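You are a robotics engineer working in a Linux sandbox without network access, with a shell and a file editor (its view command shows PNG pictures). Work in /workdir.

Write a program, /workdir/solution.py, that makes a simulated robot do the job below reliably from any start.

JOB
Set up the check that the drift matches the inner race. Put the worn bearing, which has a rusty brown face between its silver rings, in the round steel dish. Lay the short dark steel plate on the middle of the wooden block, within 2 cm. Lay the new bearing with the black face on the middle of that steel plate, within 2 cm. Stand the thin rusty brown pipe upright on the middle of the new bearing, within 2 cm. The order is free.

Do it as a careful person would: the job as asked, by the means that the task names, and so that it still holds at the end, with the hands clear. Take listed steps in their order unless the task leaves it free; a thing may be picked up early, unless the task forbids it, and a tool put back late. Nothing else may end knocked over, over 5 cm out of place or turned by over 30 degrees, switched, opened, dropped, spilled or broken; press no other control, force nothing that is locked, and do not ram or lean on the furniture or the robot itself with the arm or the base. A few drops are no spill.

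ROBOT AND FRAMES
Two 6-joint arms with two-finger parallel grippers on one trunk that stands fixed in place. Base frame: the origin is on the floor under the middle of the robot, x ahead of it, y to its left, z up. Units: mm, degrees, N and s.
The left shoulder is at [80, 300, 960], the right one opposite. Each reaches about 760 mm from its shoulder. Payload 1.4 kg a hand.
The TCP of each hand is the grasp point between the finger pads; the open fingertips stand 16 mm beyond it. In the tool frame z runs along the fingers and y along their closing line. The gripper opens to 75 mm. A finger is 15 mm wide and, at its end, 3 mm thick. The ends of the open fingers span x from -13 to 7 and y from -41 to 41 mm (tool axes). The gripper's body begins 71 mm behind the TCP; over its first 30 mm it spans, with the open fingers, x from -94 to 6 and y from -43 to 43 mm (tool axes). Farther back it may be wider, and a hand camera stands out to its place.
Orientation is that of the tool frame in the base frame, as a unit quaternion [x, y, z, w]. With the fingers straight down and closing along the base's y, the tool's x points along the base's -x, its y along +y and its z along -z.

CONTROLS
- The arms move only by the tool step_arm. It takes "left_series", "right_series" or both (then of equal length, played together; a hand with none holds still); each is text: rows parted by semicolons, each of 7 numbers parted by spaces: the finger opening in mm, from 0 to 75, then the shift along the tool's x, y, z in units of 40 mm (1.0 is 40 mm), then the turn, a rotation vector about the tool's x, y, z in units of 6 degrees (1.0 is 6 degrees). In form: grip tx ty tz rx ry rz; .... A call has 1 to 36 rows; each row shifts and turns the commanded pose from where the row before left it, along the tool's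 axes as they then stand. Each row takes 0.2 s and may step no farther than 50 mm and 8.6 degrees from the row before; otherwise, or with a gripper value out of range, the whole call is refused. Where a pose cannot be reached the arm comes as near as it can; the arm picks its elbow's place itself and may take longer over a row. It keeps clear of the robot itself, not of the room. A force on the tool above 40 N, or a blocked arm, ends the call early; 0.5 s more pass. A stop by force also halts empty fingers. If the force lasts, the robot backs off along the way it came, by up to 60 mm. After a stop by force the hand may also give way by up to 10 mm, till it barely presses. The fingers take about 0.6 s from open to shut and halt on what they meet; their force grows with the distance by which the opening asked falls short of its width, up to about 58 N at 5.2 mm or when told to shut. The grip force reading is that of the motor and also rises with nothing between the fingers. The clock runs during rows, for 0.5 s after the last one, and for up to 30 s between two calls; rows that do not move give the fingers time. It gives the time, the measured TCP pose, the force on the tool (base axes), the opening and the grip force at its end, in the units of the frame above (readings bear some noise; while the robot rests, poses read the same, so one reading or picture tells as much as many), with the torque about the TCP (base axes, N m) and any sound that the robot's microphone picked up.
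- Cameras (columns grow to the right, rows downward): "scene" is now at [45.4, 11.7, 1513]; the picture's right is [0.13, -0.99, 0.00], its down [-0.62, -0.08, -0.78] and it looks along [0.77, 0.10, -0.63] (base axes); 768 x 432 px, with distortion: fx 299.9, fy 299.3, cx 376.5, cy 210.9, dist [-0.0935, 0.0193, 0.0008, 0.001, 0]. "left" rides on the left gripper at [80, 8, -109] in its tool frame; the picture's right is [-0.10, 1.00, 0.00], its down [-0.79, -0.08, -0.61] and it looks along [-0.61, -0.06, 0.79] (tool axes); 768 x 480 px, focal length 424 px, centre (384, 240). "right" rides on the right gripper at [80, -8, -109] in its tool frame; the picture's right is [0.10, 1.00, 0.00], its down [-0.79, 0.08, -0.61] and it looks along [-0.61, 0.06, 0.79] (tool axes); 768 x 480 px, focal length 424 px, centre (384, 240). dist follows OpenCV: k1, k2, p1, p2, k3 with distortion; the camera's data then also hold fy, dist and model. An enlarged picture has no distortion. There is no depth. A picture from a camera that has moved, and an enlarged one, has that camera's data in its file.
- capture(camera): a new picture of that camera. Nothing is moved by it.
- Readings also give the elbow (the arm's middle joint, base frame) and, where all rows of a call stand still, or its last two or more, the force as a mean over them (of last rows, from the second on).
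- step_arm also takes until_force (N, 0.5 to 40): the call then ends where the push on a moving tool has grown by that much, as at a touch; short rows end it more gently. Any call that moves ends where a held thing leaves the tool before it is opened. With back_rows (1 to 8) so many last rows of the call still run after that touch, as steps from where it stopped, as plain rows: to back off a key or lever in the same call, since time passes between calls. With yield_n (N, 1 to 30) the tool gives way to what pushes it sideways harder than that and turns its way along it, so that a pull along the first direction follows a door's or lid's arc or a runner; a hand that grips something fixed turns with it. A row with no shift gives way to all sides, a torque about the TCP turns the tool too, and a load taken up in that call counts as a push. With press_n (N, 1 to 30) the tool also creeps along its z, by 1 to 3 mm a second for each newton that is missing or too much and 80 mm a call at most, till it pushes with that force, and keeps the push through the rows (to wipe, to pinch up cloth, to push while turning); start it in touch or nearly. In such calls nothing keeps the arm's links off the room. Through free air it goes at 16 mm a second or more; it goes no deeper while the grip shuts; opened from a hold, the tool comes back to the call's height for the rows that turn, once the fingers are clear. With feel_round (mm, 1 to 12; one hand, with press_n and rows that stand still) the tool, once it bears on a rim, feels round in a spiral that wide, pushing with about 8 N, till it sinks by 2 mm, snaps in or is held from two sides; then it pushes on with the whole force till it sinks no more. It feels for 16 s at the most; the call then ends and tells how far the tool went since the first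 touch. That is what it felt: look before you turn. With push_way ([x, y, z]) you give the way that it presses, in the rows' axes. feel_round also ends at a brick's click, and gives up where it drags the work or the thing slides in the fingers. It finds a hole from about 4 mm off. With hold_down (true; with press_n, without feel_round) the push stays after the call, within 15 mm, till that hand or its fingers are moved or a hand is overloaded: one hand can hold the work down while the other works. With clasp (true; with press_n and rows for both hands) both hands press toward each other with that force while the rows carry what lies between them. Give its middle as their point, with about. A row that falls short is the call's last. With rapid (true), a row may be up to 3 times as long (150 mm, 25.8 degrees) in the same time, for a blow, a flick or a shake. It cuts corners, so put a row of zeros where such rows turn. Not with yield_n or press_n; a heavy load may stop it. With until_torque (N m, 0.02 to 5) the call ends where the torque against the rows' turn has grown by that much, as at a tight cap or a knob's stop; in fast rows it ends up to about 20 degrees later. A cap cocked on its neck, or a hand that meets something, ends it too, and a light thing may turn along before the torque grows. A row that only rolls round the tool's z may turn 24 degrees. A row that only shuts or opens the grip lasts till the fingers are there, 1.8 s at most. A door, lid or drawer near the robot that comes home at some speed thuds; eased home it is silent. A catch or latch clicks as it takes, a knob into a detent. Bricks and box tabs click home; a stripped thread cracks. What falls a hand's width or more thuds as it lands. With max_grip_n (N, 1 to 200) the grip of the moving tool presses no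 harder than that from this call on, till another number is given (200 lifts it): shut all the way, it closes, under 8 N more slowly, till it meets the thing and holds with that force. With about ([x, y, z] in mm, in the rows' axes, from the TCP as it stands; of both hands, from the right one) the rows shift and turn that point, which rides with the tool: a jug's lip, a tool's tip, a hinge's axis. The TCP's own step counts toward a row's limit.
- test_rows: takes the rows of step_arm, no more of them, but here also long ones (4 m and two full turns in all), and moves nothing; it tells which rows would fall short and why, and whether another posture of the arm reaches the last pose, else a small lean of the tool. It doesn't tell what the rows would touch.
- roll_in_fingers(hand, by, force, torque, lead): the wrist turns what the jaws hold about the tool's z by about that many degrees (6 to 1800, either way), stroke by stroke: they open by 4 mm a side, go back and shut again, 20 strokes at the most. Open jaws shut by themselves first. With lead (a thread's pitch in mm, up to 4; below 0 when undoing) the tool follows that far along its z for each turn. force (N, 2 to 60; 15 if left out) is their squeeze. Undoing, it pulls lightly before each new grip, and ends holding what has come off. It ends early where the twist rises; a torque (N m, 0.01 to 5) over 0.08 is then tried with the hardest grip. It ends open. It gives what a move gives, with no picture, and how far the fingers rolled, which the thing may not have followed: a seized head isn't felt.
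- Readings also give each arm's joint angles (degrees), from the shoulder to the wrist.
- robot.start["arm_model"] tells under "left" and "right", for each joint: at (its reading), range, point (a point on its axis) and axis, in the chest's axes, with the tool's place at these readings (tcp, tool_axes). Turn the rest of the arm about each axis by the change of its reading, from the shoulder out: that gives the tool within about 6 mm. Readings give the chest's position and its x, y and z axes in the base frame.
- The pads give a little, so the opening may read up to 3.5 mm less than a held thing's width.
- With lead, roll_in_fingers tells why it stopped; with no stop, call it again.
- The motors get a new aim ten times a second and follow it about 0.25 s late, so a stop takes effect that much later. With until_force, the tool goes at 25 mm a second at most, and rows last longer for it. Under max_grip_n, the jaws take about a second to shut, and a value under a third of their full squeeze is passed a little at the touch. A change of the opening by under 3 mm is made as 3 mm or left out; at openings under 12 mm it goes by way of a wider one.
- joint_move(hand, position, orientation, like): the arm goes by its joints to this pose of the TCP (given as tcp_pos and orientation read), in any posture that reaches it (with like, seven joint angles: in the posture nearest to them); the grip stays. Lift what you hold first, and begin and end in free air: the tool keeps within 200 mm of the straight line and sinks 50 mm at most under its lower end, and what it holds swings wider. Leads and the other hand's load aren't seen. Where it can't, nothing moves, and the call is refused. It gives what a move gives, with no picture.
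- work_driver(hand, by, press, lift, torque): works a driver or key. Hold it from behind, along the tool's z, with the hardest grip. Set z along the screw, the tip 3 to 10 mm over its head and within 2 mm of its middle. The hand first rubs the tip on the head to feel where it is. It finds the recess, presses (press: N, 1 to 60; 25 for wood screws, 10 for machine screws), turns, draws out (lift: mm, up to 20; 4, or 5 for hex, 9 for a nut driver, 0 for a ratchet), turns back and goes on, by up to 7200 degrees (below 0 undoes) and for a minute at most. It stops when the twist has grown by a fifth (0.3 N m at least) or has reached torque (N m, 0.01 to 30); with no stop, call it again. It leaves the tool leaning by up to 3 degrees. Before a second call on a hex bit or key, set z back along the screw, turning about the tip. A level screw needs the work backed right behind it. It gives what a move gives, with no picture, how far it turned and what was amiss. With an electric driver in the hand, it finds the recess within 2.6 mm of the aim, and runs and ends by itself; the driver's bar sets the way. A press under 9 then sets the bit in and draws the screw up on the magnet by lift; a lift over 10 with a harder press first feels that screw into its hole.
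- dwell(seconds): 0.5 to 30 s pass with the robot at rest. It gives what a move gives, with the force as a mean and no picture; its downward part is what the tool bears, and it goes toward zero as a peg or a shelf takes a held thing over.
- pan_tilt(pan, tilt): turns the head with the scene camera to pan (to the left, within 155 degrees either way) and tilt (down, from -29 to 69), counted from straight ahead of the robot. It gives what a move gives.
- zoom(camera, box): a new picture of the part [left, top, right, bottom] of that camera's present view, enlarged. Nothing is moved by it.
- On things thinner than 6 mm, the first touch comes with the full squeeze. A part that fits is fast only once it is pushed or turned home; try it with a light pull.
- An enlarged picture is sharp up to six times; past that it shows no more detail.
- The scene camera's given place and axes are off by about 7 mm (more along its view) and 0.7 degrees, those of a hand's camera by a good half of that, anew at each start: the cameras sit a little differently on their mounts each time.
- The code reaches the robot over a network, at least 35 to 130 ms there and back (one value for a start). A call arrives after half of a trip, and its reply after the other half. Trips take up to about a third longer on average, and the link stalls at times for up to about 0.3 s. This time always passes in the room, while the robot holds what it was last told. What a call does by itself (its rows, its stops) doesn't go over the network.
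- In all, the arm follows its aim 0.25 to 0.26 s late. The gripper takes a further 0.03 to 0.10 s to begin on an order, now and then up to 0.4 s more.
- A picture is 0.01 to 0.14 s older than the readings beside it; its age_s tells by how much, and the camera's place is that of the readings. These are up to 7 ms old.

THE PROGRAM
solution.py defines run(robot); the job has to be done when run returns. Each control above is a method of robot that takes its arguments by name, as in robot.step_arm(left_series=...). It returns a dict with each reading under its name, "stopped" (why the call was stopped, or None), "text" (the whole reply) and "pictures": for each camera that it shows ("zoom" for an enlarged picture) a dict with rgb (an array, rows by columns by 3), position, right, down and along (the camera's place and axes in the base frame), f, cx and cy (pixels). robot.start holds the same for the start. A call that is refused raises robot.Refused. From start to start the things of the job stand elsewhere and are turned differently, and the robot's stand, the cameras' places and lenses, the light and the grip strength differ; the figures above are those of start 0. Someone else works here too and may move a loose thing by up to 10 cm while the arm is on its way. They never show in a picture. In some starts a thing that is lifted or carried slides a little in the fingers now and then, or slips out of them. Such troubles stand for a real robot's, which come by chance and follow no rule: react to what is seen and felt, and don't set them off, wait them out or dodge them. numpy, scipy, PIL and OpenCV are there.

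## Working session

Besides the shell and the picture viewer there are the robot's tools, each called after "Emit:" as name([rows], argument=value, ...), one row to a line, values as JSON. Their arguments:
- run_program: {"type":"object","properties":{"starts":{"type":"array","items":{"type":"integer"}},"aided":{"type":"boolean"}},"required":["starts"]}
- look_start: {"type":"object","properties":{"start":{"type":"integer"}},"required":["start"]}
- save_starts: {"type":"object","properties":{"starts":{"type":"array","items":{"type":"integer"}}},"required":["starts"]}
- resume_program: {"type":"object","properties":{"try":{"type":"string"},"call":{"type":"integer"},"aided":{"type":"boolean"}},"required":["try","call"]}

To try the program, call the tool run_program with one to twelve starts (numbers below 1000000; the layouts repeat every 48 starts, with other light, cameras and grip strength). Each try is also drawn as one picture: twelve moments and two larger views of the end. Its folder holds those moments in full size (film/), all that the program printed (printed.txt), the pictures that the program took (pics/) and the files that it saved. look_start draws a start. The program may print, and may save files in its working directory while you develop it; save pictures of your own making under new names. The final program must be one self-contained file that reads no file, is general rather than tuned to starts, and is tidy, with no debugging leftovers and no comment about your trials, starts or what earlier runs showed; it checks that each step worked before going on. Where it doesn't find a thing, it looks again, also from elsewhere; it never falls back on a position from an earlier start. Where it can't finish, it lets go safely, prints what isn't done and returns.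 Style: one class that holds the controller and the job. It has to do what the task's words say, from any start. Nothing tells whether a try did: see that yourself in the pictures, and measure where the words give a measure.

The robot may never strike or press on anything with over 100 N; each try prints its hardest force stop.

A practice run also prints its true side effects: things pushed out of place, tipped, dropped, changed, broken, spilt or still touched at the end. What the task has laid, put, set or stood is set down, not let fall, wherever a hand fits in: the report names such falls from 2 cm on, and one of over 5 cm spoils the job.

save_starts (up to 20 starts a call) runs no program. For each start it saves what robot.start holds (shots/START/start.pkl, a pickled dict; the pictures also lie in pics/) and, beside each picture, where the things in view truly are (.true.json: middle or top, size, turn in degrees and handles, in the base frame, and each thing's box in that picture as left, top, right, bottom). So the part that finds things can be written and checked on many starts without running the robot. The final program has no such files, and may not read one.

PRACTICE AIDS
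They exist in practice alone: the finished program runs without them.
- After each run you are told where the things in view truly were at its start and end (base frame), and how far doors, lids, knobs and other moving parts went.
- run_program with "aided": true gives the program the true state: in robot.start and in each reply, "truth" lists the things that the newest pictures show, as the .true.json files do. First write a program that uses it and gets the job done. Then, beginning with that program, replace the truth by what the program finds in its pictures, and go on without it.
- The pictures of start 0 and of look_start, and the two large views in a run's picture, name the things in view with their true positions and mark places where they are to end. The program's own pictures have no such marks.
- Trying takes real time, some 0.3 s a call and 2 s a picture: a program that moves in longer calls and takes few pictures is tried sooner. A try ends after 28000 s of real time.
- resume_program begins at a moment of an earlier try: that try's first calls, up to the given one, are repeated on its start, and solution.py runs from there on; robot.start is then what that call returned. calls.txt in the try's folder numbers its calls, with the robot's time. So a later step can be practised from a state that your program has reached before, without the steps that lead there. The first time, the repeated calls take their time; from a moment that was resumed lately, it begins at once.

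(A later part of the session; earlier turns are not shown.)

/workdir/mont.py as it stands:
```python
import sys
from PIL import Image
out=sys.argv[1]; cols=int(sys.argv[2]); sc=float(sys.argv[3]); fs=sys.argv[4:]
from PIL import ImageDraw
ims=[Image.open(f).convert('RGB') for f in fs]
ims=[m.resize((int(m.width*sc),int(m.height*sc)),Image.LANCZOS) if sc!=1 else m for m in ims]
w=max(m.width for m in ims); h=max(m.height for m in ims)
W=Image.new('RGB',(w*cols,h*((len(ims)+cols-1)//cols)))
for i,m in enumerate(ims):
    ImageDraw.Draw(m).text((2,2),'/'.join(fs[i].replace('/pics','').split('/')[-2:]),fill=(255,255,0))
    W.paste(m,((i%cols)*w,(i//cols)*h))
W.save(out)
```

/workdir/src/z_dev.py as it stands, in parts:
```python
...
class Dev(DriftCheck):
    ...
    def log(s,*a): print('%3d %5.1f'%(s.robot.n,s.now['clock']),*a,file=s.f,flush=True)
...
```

```bash
cd /workdir && cat > lg.sh <<'EOF'
#!/bin/sh
# lg.sh run from to
awk -v a=${2:-0} -v b=${3:-9999} '$1+0>=a && $1+0<=b' runs/$1/log.txt | sed -E 's/^ *([0-9]+) +[0-9.]+ +/\1 /; s/ +/ /g; s/\[ /[/g; s/\.\]/]/g; s/\. / /g' | cut -c1-170
EOF
chmod +x lg.sh; echo ---0; ./lg.sh 017_start0 128 | grep -v survey; echo ---2; ./lg.sh 017_start2 15 45; echo ---6; ./lg.sh 017_start6 120 200 | grep -v "survey\|closing"; echo ---21;  ./lg.sh 017_start21 | grep "survey\|MOVE"
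```

```text
---0
128 hold pipe 0.50 step [-0.2 0.1 0.4 0.1 -0.1 0 ] at [0.5 0.2 7.6] gap 23.6 TRUE [532 -242 892] y13 t94.0
130 hover err [1.5 0.3 12.5] [0.4 -1.7 0.1] F [0.8, 0.8, -3.1] q [8 46 59 69 79 -72]
131 touch asked 19 gone 6.5 above 10.0 thing [531.6 -250.1 879 ] z [-9.9 -56.4] Fz 1.1
132 touch asked 13 gone 5.2 above 4.7 thing [532 -249.8 873.7] z [-9.8 -56.5] Fz 4.8
133 released thing [531.5 -248.7 875 ] z [-9.7 -56.5 0.7] F [1.2, -0.3, 0.6]
139 MOVE pipe right 7 onto new [628.4 -86.3 989.5]
141 located pipe 0.57 tw [1.9 1.9 1.4] sh [7.5 -13.2 8.5] q [1 46 56 70 63 100]
144 located pipe 0.65 tw [1.4 2.9 1.4] sh [7.2 -9.5 3.2] q [-3 41 76 53 62 97]
150 closing err [-0.9 -0.9 0.1] [-0.2 0.1 -0.2] F [-9.1, 1.0, 0.5] q [-4 44 75 56 64 97]
154 hold pipe 0.56 step [-3.8 0.4 8.1 0.3 4.1 0.5] at [-30.3 0.4 2.9] gap 23.6 TRUE [536 -245 905] y-21 t89.0
157 hold pipe 0.63 step [-0.6 0.3 0.6 0.5 -2 -0.1] at [-30.9 0.7 3.5] gap 23.6 TRUE [523 -118 1001] y26 t3.0
157 located block 0.61 tw [-2.6 1.8 -0 ] sh [1.3 -12.2 -6.1] q [22 8 118 -12 90 -1]
160 hold pipe 0.62 step [-0.1 0 0.2 -0.3 0.2 0.1] at [-30.9 0.7 3.7] gap 23.6 TRUE [617 -83 1011] y23 t3.0
160 located new 0.63 tw [-1.6 0.1 0.4] sh [4.9 -9.9 -10.3] q [23 28 88 -2 94 1]
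162 hover err [-0.9 0.6 12.8] [0.9 -1.7 -0 ] F [-4.7, -1.6, -2.3] q [23 29 88 0 93 1]
163 touch asked 16 gone 13.7 above -0.9 thing [627.7 -85 988.6] z [0.2 -0.1] Fz -1.2
164 hold pipe 0.60 step [0.6 -0.3 -1 -0.5 -1.7 0 ] at [-30.3 0.4 2.8] gap 23.6 TRUE [615 -82 990] y24 t1.0
164 located new 0.45 tw [-2.3 1.1 -0.2] sh [-1.7 -10.5 -8.2] q [23 30 87 1 93 1]
164 stands foot [-8 0.9 0.8] tilt [-0.4 -0.5] q [23 30 87 1 93 1] TRUE [615 -82 990] y24 t1.0 TRUE [622 -82 916] y-170 t0.0
168 hold pipe 0.67 step [-0.9 0.1 2 -0.2 2.9 -0.2] at [-31.3 0.5 4.7] gap 23.6 TRUE [621 -83 1010] y22 t1.0
168 located new 0.63 tw [-0.9 -0.2 0.3] sh [-0.6 -9.5 -9.2] q [23 30 85 2 95 1]
171 hover err [0.4 -1.3 11.5] [0.5 -0.8 -0.3] F [1.7, 1.3, 0.3] q [22 30 86 0 93 1]
172 touch asked 14 gone 9.8 above 1.7 thing [630.1 -87.4 991.3] z [-0.3 -0.3] Fz -0.2
173 touch asked 5 gone 2.0 above -0.3 thing [630.9 -87.1 989.3] z [-0.3 -0.3] Fz 0.9
174 hold pipe 0.60 step [-0.2 0 0.8 -0.2 1.3 -0.3] at [-31.5 0.5 5.5] gap 23.6 TRUE [622 -83 990] y23 t1.0
174 located new 0.52 tw [-2.6 1.7 -0.3] sh [2.4 -8.1 -8.8] q [22 31 87 -1 93 1]
174 stands foot [2.5 0.6 -0.5] tilt [2.8 0.7] q [22 31 87 -1 93 1] TRUE [622 -83 990] y23 t1.0 TRUE [622 -82 916] y-170 t0.0
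175 released thing [637.5 -83.5 993.4] z [1.6 0.4 57.3] F [-3.3, -0.9, 0.1]
182 PRINT not done: []
182 end real 384
---2
15 MOVE worn left 1 onto dish [577.2 281.4 880 ]
17 located worn 0.73 tw [-0.2 -3 0 ] sh [-0.8 -3 9.4] q [21 40 63 43 90 0]
21 located worn 0.68 tw [-0.4 -3 -0.3] sh [-1.7 -2.8 8.6] q [21 53 50 40 91 1]
25 closing err [0 -0.5 1.4] [0 -0.3 -0.1] F [1.6, -0.2, 3.5] q [21 56 51 40 90 1]
29 hold worn 0.70 step [-1.2 0.4 1 -0 0 -0 ] at [1.2 0.4 14.6] gap 38.8 TRUE [605 83 903] y-65 t3.0
31 hold worn 0.68 step [-1.2 -0.6 1.9 0 -0 -0 ] at [0 -0.1 16.6] gap 38.8 TRUE [517 279 942] y-45 t2.0
31 located dish 0.52 tw [-0.9 -5.4 -0.3] sh [-0.7 -7.2 9.5] q [2 20 93 32 90 2]
36 hover err [2.2 0.1 13.2] [-0 -1.8 -0 ] F [-2.7, 0.1, -0.1] q [1 35 80 32 90 1]
37 touch asked 20 gone 13.8 above 3.4 thing [578.3 281.5 879.4] z [-0.2 -0 ] Fz 0.7
38 touch asked 6 gone -0.2 above 3.6 thing [579.9 281.5 879.6] z [-0.5 -0 ] Fz 2.5
39 touch asked 7 gone 1.2 above 2.4 thing [583.3 281.4 878.5] z [-1 0] Fz 4.3
40 released thing [584.6 280.4 879 ] z [-1.1 0.3 57.3] F [-5.5, -0.5, 4.6]
---6
122 located pipe 0.57 tw [2.1 3.1 1.5] sh [12.3 -9.7 -5.4] q [14 35 78 30 93 7]
129 hold pipe 0.50 step [-0.3 0.1 1.2 -0 -0.3 0.2] at [1.4 0.1 11.5] gap 23.2 TRUE [573 -178 907] y-66 t93.0
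132 hold pipe 0.46 step [-0.6 -0.6 -2.2 0.1 -1.2 0.4] at [0.8 -0.5 9.3] gap 23.2 TRUE [586 -242 898] y-9 t90.0
133 hover err [1.9 0.3 12.6] [0.7 -1.7 0.3] F [-13.3, 1.0, -4.5] q [1 54 44 70 59 -81]
134 touch asked 20 gone 12.2 above 4.4 thing [599.4 -250.9 873.4] z [-9.7 -56.5] Fz -2.3
135 touch asked 7 gone -0.6 above 5.0 thing [600.1 -249.6 874.1] z [-9.6 -56.5] Fz 4.1
136 touch asked 8 gone 1.3 above 3.7 thing [599.3 -249.6 872.7] z [-9.7 -56.5] Fz 1.7
137 released thing [600.5 -249.3 868.6] z [-9.6 -56.5 0.2] F [-6.5, 0.3, 1.4]
143 MOVE pipe right 10 onto new [695.5 66.6 989.5]
145 located pipe 0.66 tw [2.2 5.5 1.8] sh [16.1 -21.8 4 ] q [4 51 42 74 76 103]
148 located pipe 0.60 tw [2.1 4.6 1.6] sh [17.3 -11.6 -2 ] q [2 49 56 60 77 99]
162 hold pipe 0.61 step [-4.4 0.9 7.3 -0.7 2.8 0.1] at [-33.4 0.9 5.8] gap 23.6 TRUE [584 -246 903] y-11 t89.0
165 hold pipe 0.68 step [2 -0.9 -6.4 -0 -0.1 -0.4] at [-31.4 -0 -0.6] gap 23.6 TRUE [594 24 995] y44 t4.0
165 located block 0.55 tw [-2.4 -3.8 5.5] sh [17.9 -27.1 -28.2] q [32 32 95 -22 90 -2]
165 PRINT the right hand has no way to go on with the pipe
169 still holding pipe
169 PRINT the right hand has no way to go on with the pipe
172 still holding pipe
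172 PRINT the right hand has no way to go on with the pipe
176 still holding pipe
182 hold pipe 0.59 step [-0 0.3 0.4 1.5 0.2 0.3] at [-31.4 0.3 -0.2] gap 23.6 TRUE [580 -277 918] y-108 t99.0
184 hover err [-0 1.2 15.8] [0.3 -2.4 0.2] F [-9.5, -2.0, -3.8] q [11 50 53 67 111 -95]
185 touch asked 23 gone 17.6 above 2.2 thing [598.6 -299.6 871.1] z [-10.2 56.4] Fz -0.4
186 touch asked 5 gone 5.9 above -3.7 thing [596.5 -300 865.2] z [-10.1 56.4] Fz -1.4
187 released thing [598 -299 865.6] z [-10.2 56.4 0.7] F [-0.8, -0.3, -0.5]
193 MOVE pipe right 14 onto new [695.5 66.7 989.5]
196 located pipe 0.57 tw [-1.8 0 0.9] sh [14.7 -13.4 -3.6] q [4 50 38 80 101 -106]
200 located pipe 0.15 tw [-1.8 0 0.9] sh [14.7 -13.4 -3.6] q [7 47 56 63 99 -99]
200 PRINT the pipe isn't where it was
---21
9 survey edge 529.0 block 0.66 [671 -11 879] dish 0.49 [647 291 881] plate 0.69 [585 3 866] new 0.66 [602 90 866] worn 0.58 [712 112 866] pipe 0.57 [575 -234 873]
15 MOVE worn left 12 onto dish [647.4 291.2 880 ]
47 survey edge 529.0 block 0.70 [671 -10 879] dish 0.52 [647 291 881] plate 0.73 [585 3 866] new 0.70 [602 90 866] worn 0.56 [645 295 880] pipe 0.52 [573 -234 873]
47 MOVE plate left 17 onto block [670.7 -10.5 904 ]
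78 survey edge 529.0 block 0.69 [670 -10 879] dish 0.53 [647 291 881] plate 0.70 [676 -10 904] new 0.70 [602 90 866] worn 0.56 [645 295 880] pipe 0.52 [573 -234 873]
```

```bash
cd /workdir && R=runs/017_start0; S=runs/017_start6; python3 mont.py v/a.png 3 0.66 $R/d144_loc*.jpg $R/d154_hold*.jpg $R/d157_loc*.jpg $R/d160_loc*.jpg $R/d164_loc*.jpg $R/d174_loc*.jpg $S/d148_loc*.jpg $S/d162_hold*.jpg $S/d165_loc*.jpg
```

```text
(no output)
```

View /workdir/v/a.png

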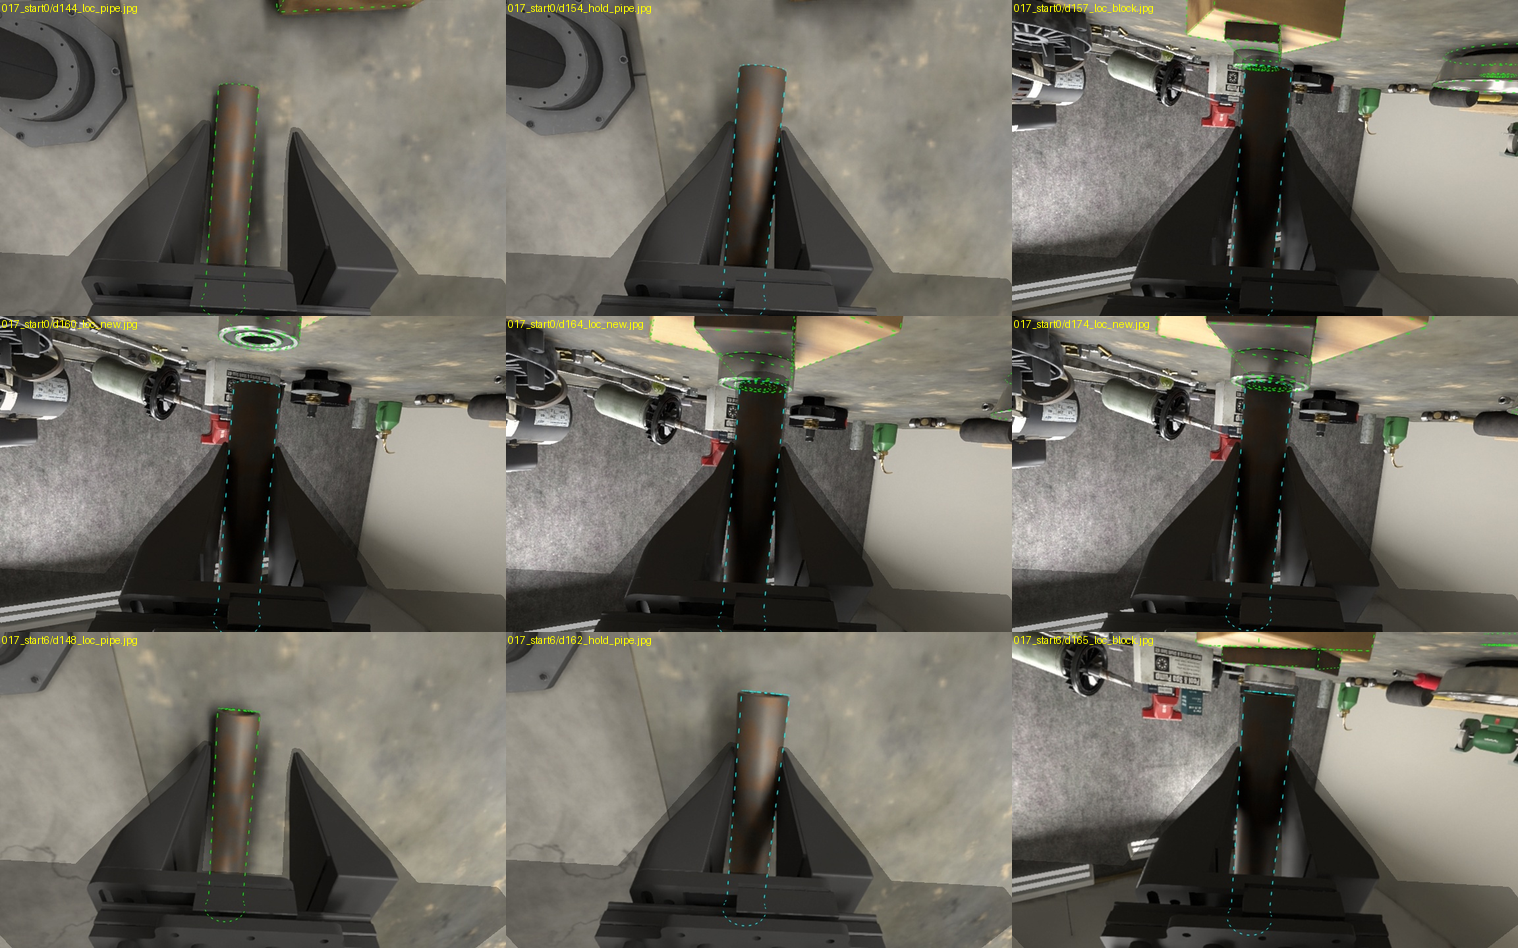

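```bash
cd /workdir && ./lg.sh 017_start18 0 200 | grep -v "closing\|hold \|touch\|hover\|released" | sed 's/survey edge//' | cut -c1-150; echo; ./lg.sh 017_start30 95 190 | grep -v "closing\|survey\|touch\|hover\|released"
```

```text
9  368.0 block 0.50 [506 -70 879] dish 0.46 [484 285 881] plate 0.67 [428 -92 866] new 0.70 [445 38 866] worn 0.58 [546 62 866] pipe 0.55 [411 -213 87
11 located block 0.62 tw [0.6 -0.6 2.6] sh [-17.2 13 4.1] q [39 34 60 58 90 0]
14 located block 0.62 tw [2 1.7 -0.7] sh [-18.4 3.6 1.9] q [27 14 88 49 91 0]
15 MOVE worn left 1 onto dish [484.3 284.9 880 ]
17 located worn 0.08 tw [0.6 -0.6 2.6] sh [-17.2 13 4.1] q [26 40 60 53 89 -1]
17 PRINT the worn isn't where it was
22  368.0 block 0.54 [506 -70 879] dish 0.49 [484 285 881] plate 0.70 [428 -91 866] new 0.74 [445 38 866] worn 0.59 [608 20 866] pipe 0.55 [410 -213 8
22 MOVE worn left 2 onto dish [484.4 284.9 880 ]
24 located worn 0.73 tw [1.2 -0.1 3.4] sh [-20.6 12.8 2.8] q [27 44 59 35 89 0]
27 located worn 0.66 tw [1.7 -0.4 3.3] sh [-19 13.1 -0.7] q [27 59 43 33 89 1]
37 located dish 0.54 tw [6.8 4.2 9.9] sh [-17.4 18.1 8.4] q [1 -2 122 18 85 -3]
51  368.0 block 0.54 [506 -70 879] dish 0.49 [484 285 881] plate 0.70 [428 -92 866] new 0.75 [445 38 866] worn 0.52 [493 277 880] pipe 0.55 [410 -213 
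51 MOVE plate right 24 onto block [506.2 -70 904 ]
53 located plate 0.60 tw [-0.7 2.7 0.3] sh [-12.4 2.6 3.5] q [20 30 73 71 71 -68]
59 located plate 0.56 tw [-0.3 2.5 0.2] sh [-11.7 1.9 1.6] q [26 27 86 51 72 -62]
65 PRINT the right arm was stopped: stopped in row 6 (right hand): the arm was blocked (hand on something outside); the commanded pose is now the meas
71  368.0 block 0.55 [507 -69 879] dish 0.49 [484 285 881] plate 0.70 [428 -91 866] new 0.75 [445 38 866] worn 0.54 [493 277 880] pipe 0.54 [410 -213 
71 MOVE plate right 22 onto block [506.8 -69.1 904 ]
73 located plate 0.57 tw [-1.2 2.5 -0.2] sh [-11.8 2.3 3.1] q [22 27 78 67 75 -66]
76 located plate 0.63 tw [-0 2.3 -0.1] sh [-12.1 3.5 0.7] q [28 29 85 52 75 -60]
86 located block 0.59 tw [1.8 2.3 -0.5] sh [-17.4 6.2 1.7] q [26 35 59 67 88 -5]
89 located block 0.63 tw [1.2 1.3 -1.1] sh [-17.7 5.4 -1 ] q [25 55 33 74 90 6]
98  368.0 block 0.56 [507 -69 879] dish 0.50 [484 285 881] plate 0.64 [508 -69 904] new 0.74 [445 38 866] worn 0.53 [493 277 880] pipe 0.55 [410 -213 
98 MOVE new right 2 onto plate [507.6 -68.8 916 ]
100 located new 0.66 tw [1.9 1.3 -0.8] sh [-13.8 0.7 1 ] q [39 37 63 60 89 0]
104 located new 0.64 tw [1.6 1.5 -0.6] sh [-12.6 1.2 -2 ] q [40 49 52 56 88 0]
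112 located block 0.60 tw [1.9 0.6 -0.7] sh [-18.8 5.1 0.5] q [27 32 60 67 90 7]
115 located block 0.58 tw [2 0.4 -0.9] sh [-19.9 6 -1.6] q [25 50 39 70 90 6]
124  368.0 block 0.55 [507 -69 879] dish 0.50 [484 285 881] plate 0.62 [508 -69 904] new 0.69 [508 -69 916] worn 0.53 [493 277 880] pipe 0.54 [410 -21
124 MOVE pipe right 10 onto new [507.8 -69.2 989.5]
126 located pipe 0.56 tw [1.7 1.8 -0.7] sh [-15.8 9 -2.2] q [13 -6 125 20 94 6]
129 located pipe 0.54 tw [2 1.3 -0.7] sh [-16.1 11 -5.1] q [12 3 128 3 93 6]
139 located block 0.56 tw [2.4 -7.1 0.9] sh [-6 -2.8 23.3] q [54 50 51 83 137 -80]
142 located new 0.37 tw [2.2 -8.3 4.4] sh [0.5 -0.5 19.7] q [47 49 66 61 147 -95]
148 located new 0.27 tw [2.2 -8.3 4.4] sh [0.5 -0.5 19.7] q [48 48 70 59 151 -98]
148 PRINT the new isn't where it was
154  368.0 block 0.56 [507 -69 879] dish 0.50 [484 285 881] plate 0.63 [507 -69 904] new 0.69 [508 -71 916] worn 0.53 [493 276 880] pipe 0.54 MISSING
154 still holding pipe
154 PRINT the right hand has no way to go on with the pipe
157  368.0 block 0.56 [507 -69 879] dish 0.50 [484 285 881] plate 0.66 [507 -69 904] new 0.70 [508 -71 916] worn 0.52 [493 276 880] pipe 0.54 MISSING
157 still holding pipe
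157 PRINT the right hand has no way to go on with the pipe
161  368.0 block 0.56 [507 -69 879] dish 0.50 [484 285 881] plate 0.65 [508 -69 904] new 0.70 [508 -71 916] worn 0.54 [493 276 880] pipe 0.54 MISSING
161 still holding pipe
180  368.0 block 0.56 [507 -69 879] dish 0.50 [484 285 881] plate 0.66 [507 -69 904] new 0.69 [508 -71 916] worn 0.53 [493 277 880] pipe 0.60 [517 -23
180 MOVE pipe right 10 onto new [508.1 -71.1 989.5]
182 located pipe 0.60 tw [1.6 1.7 -0.8] sh [-18.2 10.9 -1.7] q [8 18 98 32 90 -1]
185 located pipe 0.56 tw [1.1 1.7 -0.5] sh [-13.1 14.2 -7.5] q [6 25 100 10 89 2]
196 PRINT the right hand has no way to go on with the pipe
200  368.0 block 0.56 [507 -69 879] dish 0.50 [484 285 881] plate 0.66 [508 -69 904] new 0.69 [508 -71 916] worn 0.52 [493 276 880] pipe 0.60 MISSING
200 still holding pipe
200 PRINT the right hand has no way to go on with the pipe

99 MOVE pipe right 15 onto new [551.3 -54.2 989.5]
101 located pipe 0.53 tw [3.5 2.8 -2.5] sh [-14.4 -5.6 -7.9] q [12 -8 127 18 92 7]
104 located pipe 0.54 tw [2.9 3.1 -1.6] sh [-8.6 -4.5 -10.6] q [10 3 127 2 90 7]
113 hold pipe 0.42 step [-0.2 -0.6 0.3 0.5 -2.7 0.7] at [23.6 -0.6 -9.9] gap 23.5 TRUE [425 -227 892] y-66 t93.0
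113 PRINT the right hand has no way to go on with the pipe
117 still holding pipe
117 PRINT the right hand has no way to go on with the pipe
121 still holding pipe
121 PRINT the right hand has no way to go on with the pipe
125 still holding pipe
128 hold pipe 0.46 step [-0.2 -0 0.2 -0.1 -0.2 0 ] at [23.4 -0.6 -9.7] gap 23.5 TRUE [536 -295 891] y-92 t90.0
141 MOVE pipe right 14 onto new [551.4 -54.4 989.5]
143 located pipe 0.39 tw [4 0.3 -4.8] sh [-29.4 0.7 -5.7] q [-1 12 105 21 86 0]
148 located pipe 0.47 tw [4.4 -0.7 -4.4] sh [-23.8 4.2 -8.6] q [-2 30 90 16 83 2]
157 hold pipe 0.58 step [9.6 -0.2 -6.9 -0.1 -3.6 -0.3] at [33.1 -0.2 -17.6] gap 23.5 TRUE [534 -298 904] y38 t93.0
159 hold pipe 0.62 step [5.7 -0.1 -4.3 0.1 -0.6 0.1] at [38.7 -0.3 -21.9] gap 23.5 TRUE [580 -142 1014] y86 t6.0
159 located block 0.56 tw [3.6 -4.2 1.8] sh [-6.1 4.2 -10.2] q [-2 56 42 75 40 97]
163 hold pipe 0.57 step [1 -0.1 -1 0.3 -0.1 -0.1] at [39.7 -0.4 -22.9] gap 23.5 TRUE [558 -50 1001] y90 t4.0
163 located new 0.57 tw [1.6 -4.5 1.9] sh [-6.1 4.1 -11 ] q [8 48 66 45 34 109]
168 hold pipe 0.51 step [-1.4 -0.1 0.5 0.1 -2.3 -0.1] at [38.3 -0.5 -22.3] gap 23.5 TRUE [559 -48 990] y91 t3.0
168 located new 0.65 tw [0.9 -4.3 0.1] sh [-7.8 4.5 -8.9] q [8 52 62 48 31 107]
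168 stands foot [-2.3 1.8 8.4] tilt [-2.1 -0.6] q [8 52 62 48 31 107] TRUE [559 -48 990] y91 t3.0 TRUE [561 -51 916] y-79 t0.0
170 PRINT the right hand has no way to go on with the pipe
174 still holding pipe
174 PRINT the right hand has no way to go on with the pipe
177 still holding pipe
177 PRINT the right hand has no way to go on with the pipe
181 still holding pipe
185 hold pipe 0.52 step [6.5 -0.1 5.1 -0.1 -5.2 0 ] at [44.8 -0.6 -17.2] gap 23.1 TRUE [537 -303 892] y-116 t88.0
```

```bash
cd /workdir && sed -n '59,66p' runs/017_start18/calls.txt | cut -c1-200; ./lg.sh 017_start18 56 84 | grep -v survey;  R=runs/017_start18; python3 mont.py v/a.png 2 0.9 $R/d037_loc*.jpg $R/d059_loc*.jpg $R/d076_loc*.jpg $R/d051_survey0.jpg
```

```text
59 125.2 s capture
60 126.9 s step_arm
61 128.2 s step_arm
62 129.4 s step_arm
63 130.6 s step_arm
64 132.6 s step_arm
65 134.2 s step_arm
66 136.5 s step_arm
59 located plate 0.56 tw [-0.3 2.5 0.2] sh [-11.7 1.9 1.6] q [26 27 86 51 72 -62]
65 PRINT the right arm was stopped: stopped in row 6 (right hand): the arm was blocked (hand on something outside); the commanded pose is now the measured one
71 MOVE plate right 22 onto block [506.8 -69.1 904 ]
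73 located plate 0.57 tw [-1.2 2.5 -0.2] sh [-11.8 2.3 3.1] q [22 27 78 67 75 -66]
76 located plate 0.63 tw [-0 2.3 -0.1] sh [-12.1 3.5 0.7] q [28 29 85 52 75 -60]
80 closing err [-0.3 -0.5 1 ] [0 -0.2 0 ] F [-1.1, -0.2, 1.6] q [27 34 83 55 75 -61]
84 hold plate 0.66 step [0.6 -0.1 0.2 0.6 -0.2 0.4] at [1.6 -0.1 13.9] gap 37.8 TRUE [440 -102 902] y-90 t4.0
```

View /workdir/v/a.png

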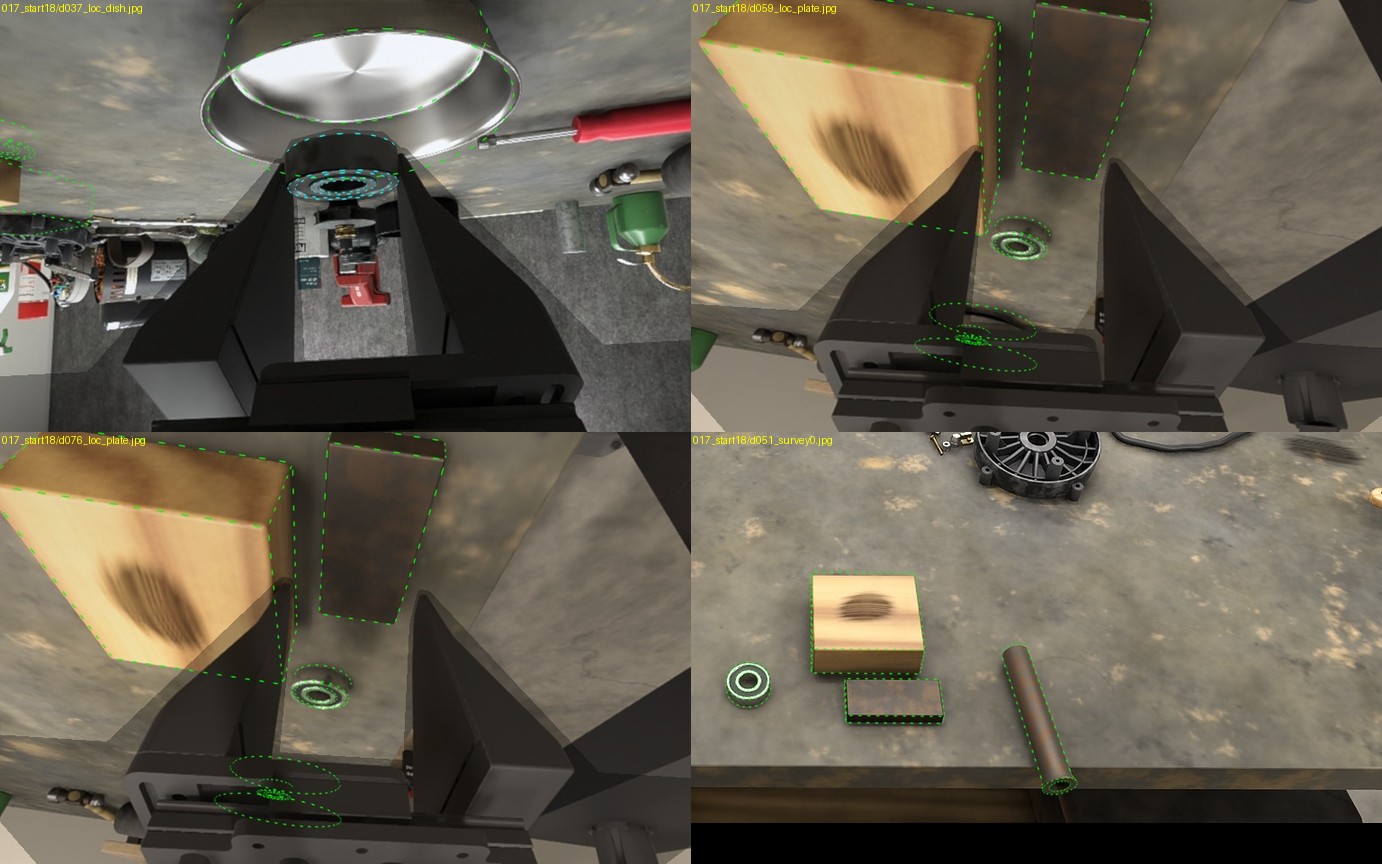

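```bash
cd /workdir && wc -l src/*.py && cat src/a_head.py
```

```text
  298 src/a_head.py
  133 src/b_vision.py
   72 src/c_hand.py
   54 src/collect.py
  169 src/d_scene.py
  159 src/e_plan.py
  179 src/f_job.py
   38 src/x_touch.py
   65 src/z_dev.py
 1167 total
"""Drift check: worn bearing into the dish; plate, new bearing and pipe stacked on the block.

Poses are 4x4 matrices in the base frame (mm, degrees). The scene camera maps the bench by
fitting each thing's outline to its pictures; a hand camera then tells where its hand truly is
in that map before anything is touched. After each move the bench is mapped anew.
"""
from functools import cache
from itertools import product
from types import SimpleNamespace

import cv2
import numpy as np
from scipy.spatial.transform import Rotation

HANDS = ("left", "right")
BENCH, BENCH_THICK = 860.0, 40.0  # the bench top's height and thickness
NEAR_SIDE, FAR_SIDE, TILE = 330, 790, 280  # the scene camera's tiles: x range and half width
HEAD_TILT = 48

NAMES = ("block", "dish", "plate", "new", "worn", "pipe")  # what can bear a thing comes before it
BOXES, BEARINGS = ("block", "plate"), ("new", "worn")
ROUND = ("dish", "pipe", *BEARINGS)
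GOAL = {"plate": "block", "new": "plate", "worn": "dish", "pipe": "new"}
# Half sizes along each thing's own axes. The pipe's z points to its flared, struck head.
HALF = {"block": (50, 45, 19), "plate": (42.5, 19, 6), "new": (20, 20, 6), "worn": (20, 20, 6),
        "dish": (74, 74, 21), "pipe": (12, 12, 67.5)}
# The least and the most of each face's redness and brightness beside the bench (logarithms).
COLOURS = {"block": ((-1, 1), (0.2, 2)), "plate": ((0.03, 0.2), (-0.8, 0.2)),
           "pipe": ((0.06, 0.4), (-1.6, 0)), "new": ((-1, -0.04), (-2, 2)),
           "worn": ((0.08, 1), (-2, 2))}
FOUND, CLEAR = 0.33, 0.35  # the least share of its outline at which a thing counts as seen

DISH_FLOOR = 14  # how high above the bench the dish bears a thing
# How far a thing may have slid (mm) and turned (degrees) in the fingers, in the tool's axes.
SLIDE = {"plate": (4, 1, 4, 1, 4, 1), "pipe": (6, 1, 4, 1, 3, 1), "new": (3, 1, 3, 0, 0, 0),
         "worn": (3, 1, 3, 0, 0, 0)}

PARK = np.array([-35.0, -5, 105, 45, 90, 0])  # joints; swung out of the scene camera's view
WAIT = np.array([-11.0, 38, 58, 45, 90, 0])  # the same with a load: low, and over the bench
SHOULDER = np.array([0.0, 1, 0, 0, 0, 0])  # a turn of the shoulder alone lowers the hand
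STRAIGHT_ELBOW = 20.0  # near this reading the arm is stretched
PINCH = np.array([0.0, 0, 11])  # where the fingertips hold a thing (tool axes)
PLAY = 6  # how far each open finger stands from the thing that it is to take
# A finger's outer and inner outline, as its hand's camera sees them (tool axes, from its pad).
FINGER_EDGES = (((6, 0, 16), (6, 1.5, 16), (6, 3.2, 8), (6, 5.6, -8), (6, 8, -16), (6, 12.2, -26),
                 (6, 18.1, -40), (6, 22.9, -52)),
                ((0, 0, 17), (-8, 0, 15.2), (-16, 0, 8), (-30, 0, -19)))


class DriftCheck:
    """The controller of both arms, and the job."""

    def __init__(self, robot):
        self.robot = robot
        self.now = robot.start
        self.arms = [self.read_arm(hand) for hand in HANDS]
        self.things = {}
        self.edge = None
        self.bench_colour = None
        self.scene = None
        self.random = np.random.default_rng(0)

    def note(self, *what):
        pass

    # ---------------------------------------------------------------- geometry

    @staticmethod
    def pose(axes=np.eye(3), place=(0, 0, 0)):
        """Poses from axes (..., 3, 3) and places (..., 3)."""
        axes, place = np.asarray(axes, float), np.asarray(place, float)
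        out = np.zeros(np.broadcast_shapes(axes.shape[:-2], place.shape[:-1]) + (4, 4))
        out[..., :3, :3], out[..., :3, 3], out[..., 3, 3] = axes, place, 1
        return out

    @staticmethod
    def turn(order, *angles):
        """Rotation matrices for turns about the moving axes named in order."""
        angles = np.stack(np.broadcast_arrays(*angles), -1)
        turns = Rotation.from_euler(order, angles.reshape(-1, len(order)), degrees=True)
        return turns.as_matrix().reshape(*angles.shape[:-1], 3, 3)

    @classmethod
    def tool_axes(cls, heading, lean, roll=0):
        """Fingers down, leant toward heading with the camera behind, then rolled."""
        return cls.turn("ZYZ", heading, 180 - np.asarray(lean), roll)

    @classmethod
    def nudged(cls, pose, steps, pivot):
        """A pose after small steps (..., 6): a shift, and a rotation vector about pivot."""
        spin = Rotation.from_rotvec(steps[..., 3:], degrees=True).as_matrix()
        return cls.pose(spin, pivot - spin @ pivot + steps[..., :3]) @ pose

    @staticmethod
    def apply(pose, points):
        """Points (n, 3) carried by poses (..., 4, 4)."""
        return points @ np.swapaxes(pose[..., :3, :3], -1, -2) + pose[..., None, :3, 3]

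    @staticmethod
    def grid(*values):
        """Every combination of the values, as one flat array for each."""
        return [a.ravel() for a in np.meshgrid(*[np.asarray(v, float) for v in values])]

    @staticmethod
    def heading(vector):
        return np.degrees(np.arctan2(vector[..., 1], vector[..., 0]))

    def place(self, name):
        return self.things[name][:3, 3]

    def distance(self, name, points):
        """How far points lie outside a mapped thing (below 0 inside); of the dish, its wall."""
        local = (points - self.place(name)) @ self.things[name][:3, :3]
        radius = np.hypot(local[..., 0], local[..., 1])
        if name in BOXES:
            over = np.abs(local) - HALF[name]
        elif name == "dish":
            over = np.stack([np.abs(radius - 70) - 6, np.abs(local[..., 2]) - HALF[name][2]], -1)
        else:
            over = np.stack([radius, np.abs(local[..., 2])], -1) - HALF[name][1:]
        return np.linalg.norm(np.maximum(over, 0), axis=-1) + np.minimum(over.max(-1), 0)

    @staticmethod
    def hull(name):
        """Points on the outside of a thing, in its own axes."""
        a, b, c = HALF[name]
        if name in BOXES:
            return np.array(list(product(np.linspace(-a, a, 5), (-b, 0, b), (-c, c))))
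        return np.array([(a * np.cos(t), b * np.sin(t), z) for t in np.arange(8) * np.pi / 4
                         for z in np.linspace(-c, c, 2 + int(c // 12))])

    @staticmethod
    def hand_points(opening):
        """Points on the outside of the fingers, and of the rest of the hand (tool axes)."""
        fingers = [(x, side * (opening / 2 + y), z)
                   for z, thick, width in ((16, 3, 15), (6, 4, 23), (-6, 6, 30), (-17, 9, 40),
                                           (-28, 13.5, 50), (-40, 19, 62), (-55, 25, 80),
                                           (-72, 32, 100))
                   for x in np.linspace(6, 6 - width, 2 + width // 20)
                   for y in (0, thick) for side in (-1, 1)]
        body = product((6, -27, -60, -94), (-50, -17, 17, 50), (-71, -100))
        wrist = product((-10, -44, -78), (-30, 30), (-130, -165, -200))
        rod = product((0, 20, 40, 60), (-10, 10), (-113, -125))
        camera = [(x, y, z) for x, z in ((104, -120), (89, -101), (70, -116), (85, -135))
                  for y in (-20, 0, 20)]
        return np.array(fingers), np.array([*body, *wrist, *rod, *camera], float)

    # ---------------------------------------------------------------- kinematics

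    def read_arm(self, hand):
        model = self.now["arm_model"][hand]
        real = np.linalg.norm(model["axis"], axis=1) > 0.5
        chest = self.pose(np.transpose(self.now["chest axes"]), self.now["chest position"])
        axes = np.array(model["axis"])[real] @ chest[:3, :3].T
        tool = Rotation.from_matrix(np.transpose(model["tool_axes"])).as_matrix()
        read = self.pose(Rotation.from_quat(self.now[hand + "_orientation"]).as_matrix(),
                         self.now[hand + "_tcp_pos"])
        return SimpleNamespace(
            hand=hand, real=real, at=np.array(model["at"])[real],
            range=np.array(model["range"])[real], axes=axes / np.linalg.norm(axes, axis=1)[:, None],
            points=self.apply(chest, np.array(model["point"])[real]),
            tool=chest @ self.pose(tool, model["tcp"]),
            mount=np.linalg.inv(read) @ self.view_of(self.now["pictures"][hand]).pose,
            mount_errors=[], sighted=False, twist=np.eye(3), shift=np.zeros(3), opening=75.0, held=None, hold=None)

    def joints(self, arm):
        return np.array(self.now[arm.hand + "_joint angles"])[arm.real]

    def forward(self, arm, joints, with_axes=False):
        """The tool's pose, as the motors would read it, at joints (..., 6)."""
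        chain, points, axes = self.pose(), [], []
        for i, (axis, point) in enumerate(zip(arm.axes, arm.points)):
            angle = np.radians(joints[..., i] - arm.at[i])[..., None, None]
            cross = np.cross(np.eye(3), axis)
            spin = np.eye(3) + np.sin(angle) * cross + (1 - np.cos(angle)) * (cross @ cross)
            chain = chain @ self.pose(spin, point - spin @ point)
            points.append(chain[..., :3, :3] @ point + chain[..., :3, 3])
            axes.append(chain[..., :3, :3] @ axis)
        tool = chain @ arm.tool
        return (tool, np.stack(points, -2), np.stack(axes, -2)) if with_axes else tool

    def true_pose(self, arm, joints=None):
        """The tool's pose in the map, with the error that a camera last measured."""
        tool = self.forward(arm, self.joints(arm) if joints is None else joints)
        return self.pose(tool[..., :3, :3] @ arm.twist, tool[..., :3, 3] + arm.shift)

    def seen_at(self, arm, tool):
        """Take note that the tool truly stands at this pose of the map."""
        read = self.forward(arm, self.joints(arm))
        arm.twist, arm.shift = read[:3, :3].T @ tool[:3, :3], tool[:3, 3] - read[:3, 3]

    def step_toward(self, arm, joints, poses, damping):
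        """Steps of joints (n, 6) toward poses of the map, and the miss (mm; 3.5 to a degree)."""
        tool, points, lines = self.forward(arm, joints, with_axes=True)
        swing = Rotation.from_matrix(poses[:, :3, :3] @ (tool[:, :3, :3] @ arm.twist).swapaxes(1, 2))
        miss = np.hstack([poses[:, :3, 3] - arm.shift - tool[:, :3, 3], 200 * swing.as_rotvec()])
        slope = np.concatenate([np.cross(lines, tool[:, None, :3, 3] - points), 200 * lines], 2)
        normal = slope @ slope.swapaxes(1, 2) + damping ** 2 * np.eye(6)
        return np.degrees(np.linalg.solve(normal, slope @ miss[..., None])[..., 0]), miss

    def inverse(self, arm, poses):
        """Joints for poses (n, 4, 4) of the map, and the degrees to spare (below 0: no reach)."""
        wrists = self.apply(poses, np.array([[-44, 0, -170]]))[:, 0] - arm.shift - arm.points[0]
        joints = np.tile([0.0, 35, 75, 30, 90, 0], (len(poses), 1))
        joints[:, 0] = self.heading(wrists) * arm.axes[0, 2]
        spare = np.full(len(poses), -1.0)
        open_ = np.flatnonzero(np.linalg.norm(wrists, axis=1) < 640)
        for _ in range(20):
            if not len(open_):
                break
            step, miss = self.step_toward(arm, joints[open_], poses[open_], 10)
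            joints[open_] += step / np.maximum(1, np.abs(step).max(1, keepdims=True) / 25)
            there = np.linalg.norm(miss, axis=1) < 0.5
            spare[open_[there]], open_ = np.inf, open_[~there]
        limits = np.minimum(joints - arm.range[:, 0], arm.range[:, 1] - joints).min(1)
        return joints, np.min([spare, limits, joints[:, 2] - STRAIGHT_ELBOW], 0)

    # ---------------------------------------------------------------- moving

    def play(self, arm, rows, **options):
        """Run rows of shifts and turns; raise where the call is stopped."""
        for first in range(0, len(rows), 36):
            text = ";".join(" ".join(f"{v:.4f}" for v in (arm.opening, *row))
                            for row in rows[first:first + 36])
            self.now = self.robot.step_arm(**{arm.hand + "_series": text}, **options)
            if self.now["stopped"]:
                raise RuntimeError(f"the {arm.hand} arm was stopped: {self.now['stopped']}")

    def follow(self, arm, path, pace, **options):
        """Go along a path of joints, easing in and out, at about pace (mm a row)."""
        tools = self.forward(arm, path)
        steps = np.linalg.inv(tools[:-1]) @ tools[1:]
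        effort = np.maximum(np.linalg.norm(steps[:, :3, 3], axis=1) / pace,
                            np.degrees(Rotation.from_matrix(steps[:, :3, :3]).magnitude()) / 5)
        effort = np.r_[0, np.cumsum(effort + 1e-9)]
        time = np.linspace(0, 1, 2 + int(1.3 * effort[-1]))
        share = 0.6 * time + 0.2 * (1 - np.cos(np.pi * time))
        path = np.transpose([np.interp(share * effort[-1], effort, joint) for joint in path.T])
        tools = self.forward(arm, path)
        steps = np.linalg.inv(tools[:-1]) @ tools[1:]
        turns = Rotation.from_matrix(steps[:, :3, :3]).as_rotvec(degrees=True)
        self.play(arm, np.hstack([steps[:, :3, 3] / 40, turns / 6]), **options)

    def move(self, arm, goal, pace=10, **options):
        self.follow(arm, np.linspace(self.joints(arm), goal, 12), pace, **options)

    def raised(self, arm, joints, height):
        """Joints with the hand that much higher, by the shoulder alone."""
        reach = np.linalg.norm((self.forward(arm, joints)[:3, 3] - arm.points[1])[:2])
        return joints - np.degrees(height / reach) * SHOULDER

    def lift(self, arm, height, pace=8):
        """Ask the shoulder for that much more height; return how much the hand has gained."""
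        before = self.true_pose(arm)[2, 3]
        self.move(arm, self.raised(arm, self.joints(arm), height), pace)
        return self.true_pose(arm)[2, 3] - before

    def rise(self, arm, height):
        """Gain about that much height, against the load and the shoulder's friction."""
        for _ in range(3):
            if height > 5:
                height -= self.lift(arm, height + 12)

    def settle(self, arm, pose, within, tries=5):
        """Correct the soft arm until the tool stands at a pose of the map, within (x, y, z)."""
        for _ in range(tries):
            step, miss = self.step_toward(arm, self.joints(arm)[None], pose[None], 60)
            if (np.abs(miss[0]) < (*within, 3.5, 3.5, 3.5)).all():
                break
            self.move(arm, self.joints(arm) + step[0], 6)

    def travel(self, arm, goal, pace=25, leave_out=()):
        """Go to joints through free air, arching as high as the things on the way need."""
        time = np.linspace(0, 1, 41)[:, None]
        start = self.joints(arm)
        share = np.clip((time - 0.1) / 0.8, 0, 1)
        arch = np.minimum(1, np.minimum(time, 1 - time) / 0.1)
        line = start + (goal - start) * share
        arched = [line - lift * arch * SHOULDER for lift in (0, 1.5, 3, 5, 8, 12, 17, 24)]
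        from_ends = np.linalg.norm(self.forward(arm, line)[:, None, :3, 3]
                                   - self.forward(arm, line[[0, -1]])[:, :3, 3], axis=2).min(1)
        for path in arched:
            room = self.room(arm, self.true_pose(arm, path), arm.opening, leave_out, bench=True)
            wanted = np.minimum(25, min(room[0], room[-1]) - 1 + 0.3 * from_ends)
            if (room >= wanted).all():
                break
        self.follow(arm, path, pace)

    def grip(self, arm, opening):
        """Set the fingers and return the gap that they come to."""
        arm.opening = float(opening)
        self.play(arm, np.zeros((2, 6)))
        return self.now[arm.hand + "_finger_gap"]

    def park(self, arm):
        goal = WAIT if arm.held else PARK
        if np.abs(self.joints(arm) - goal).max() > 8:
            self.travel(arm, goal)
```

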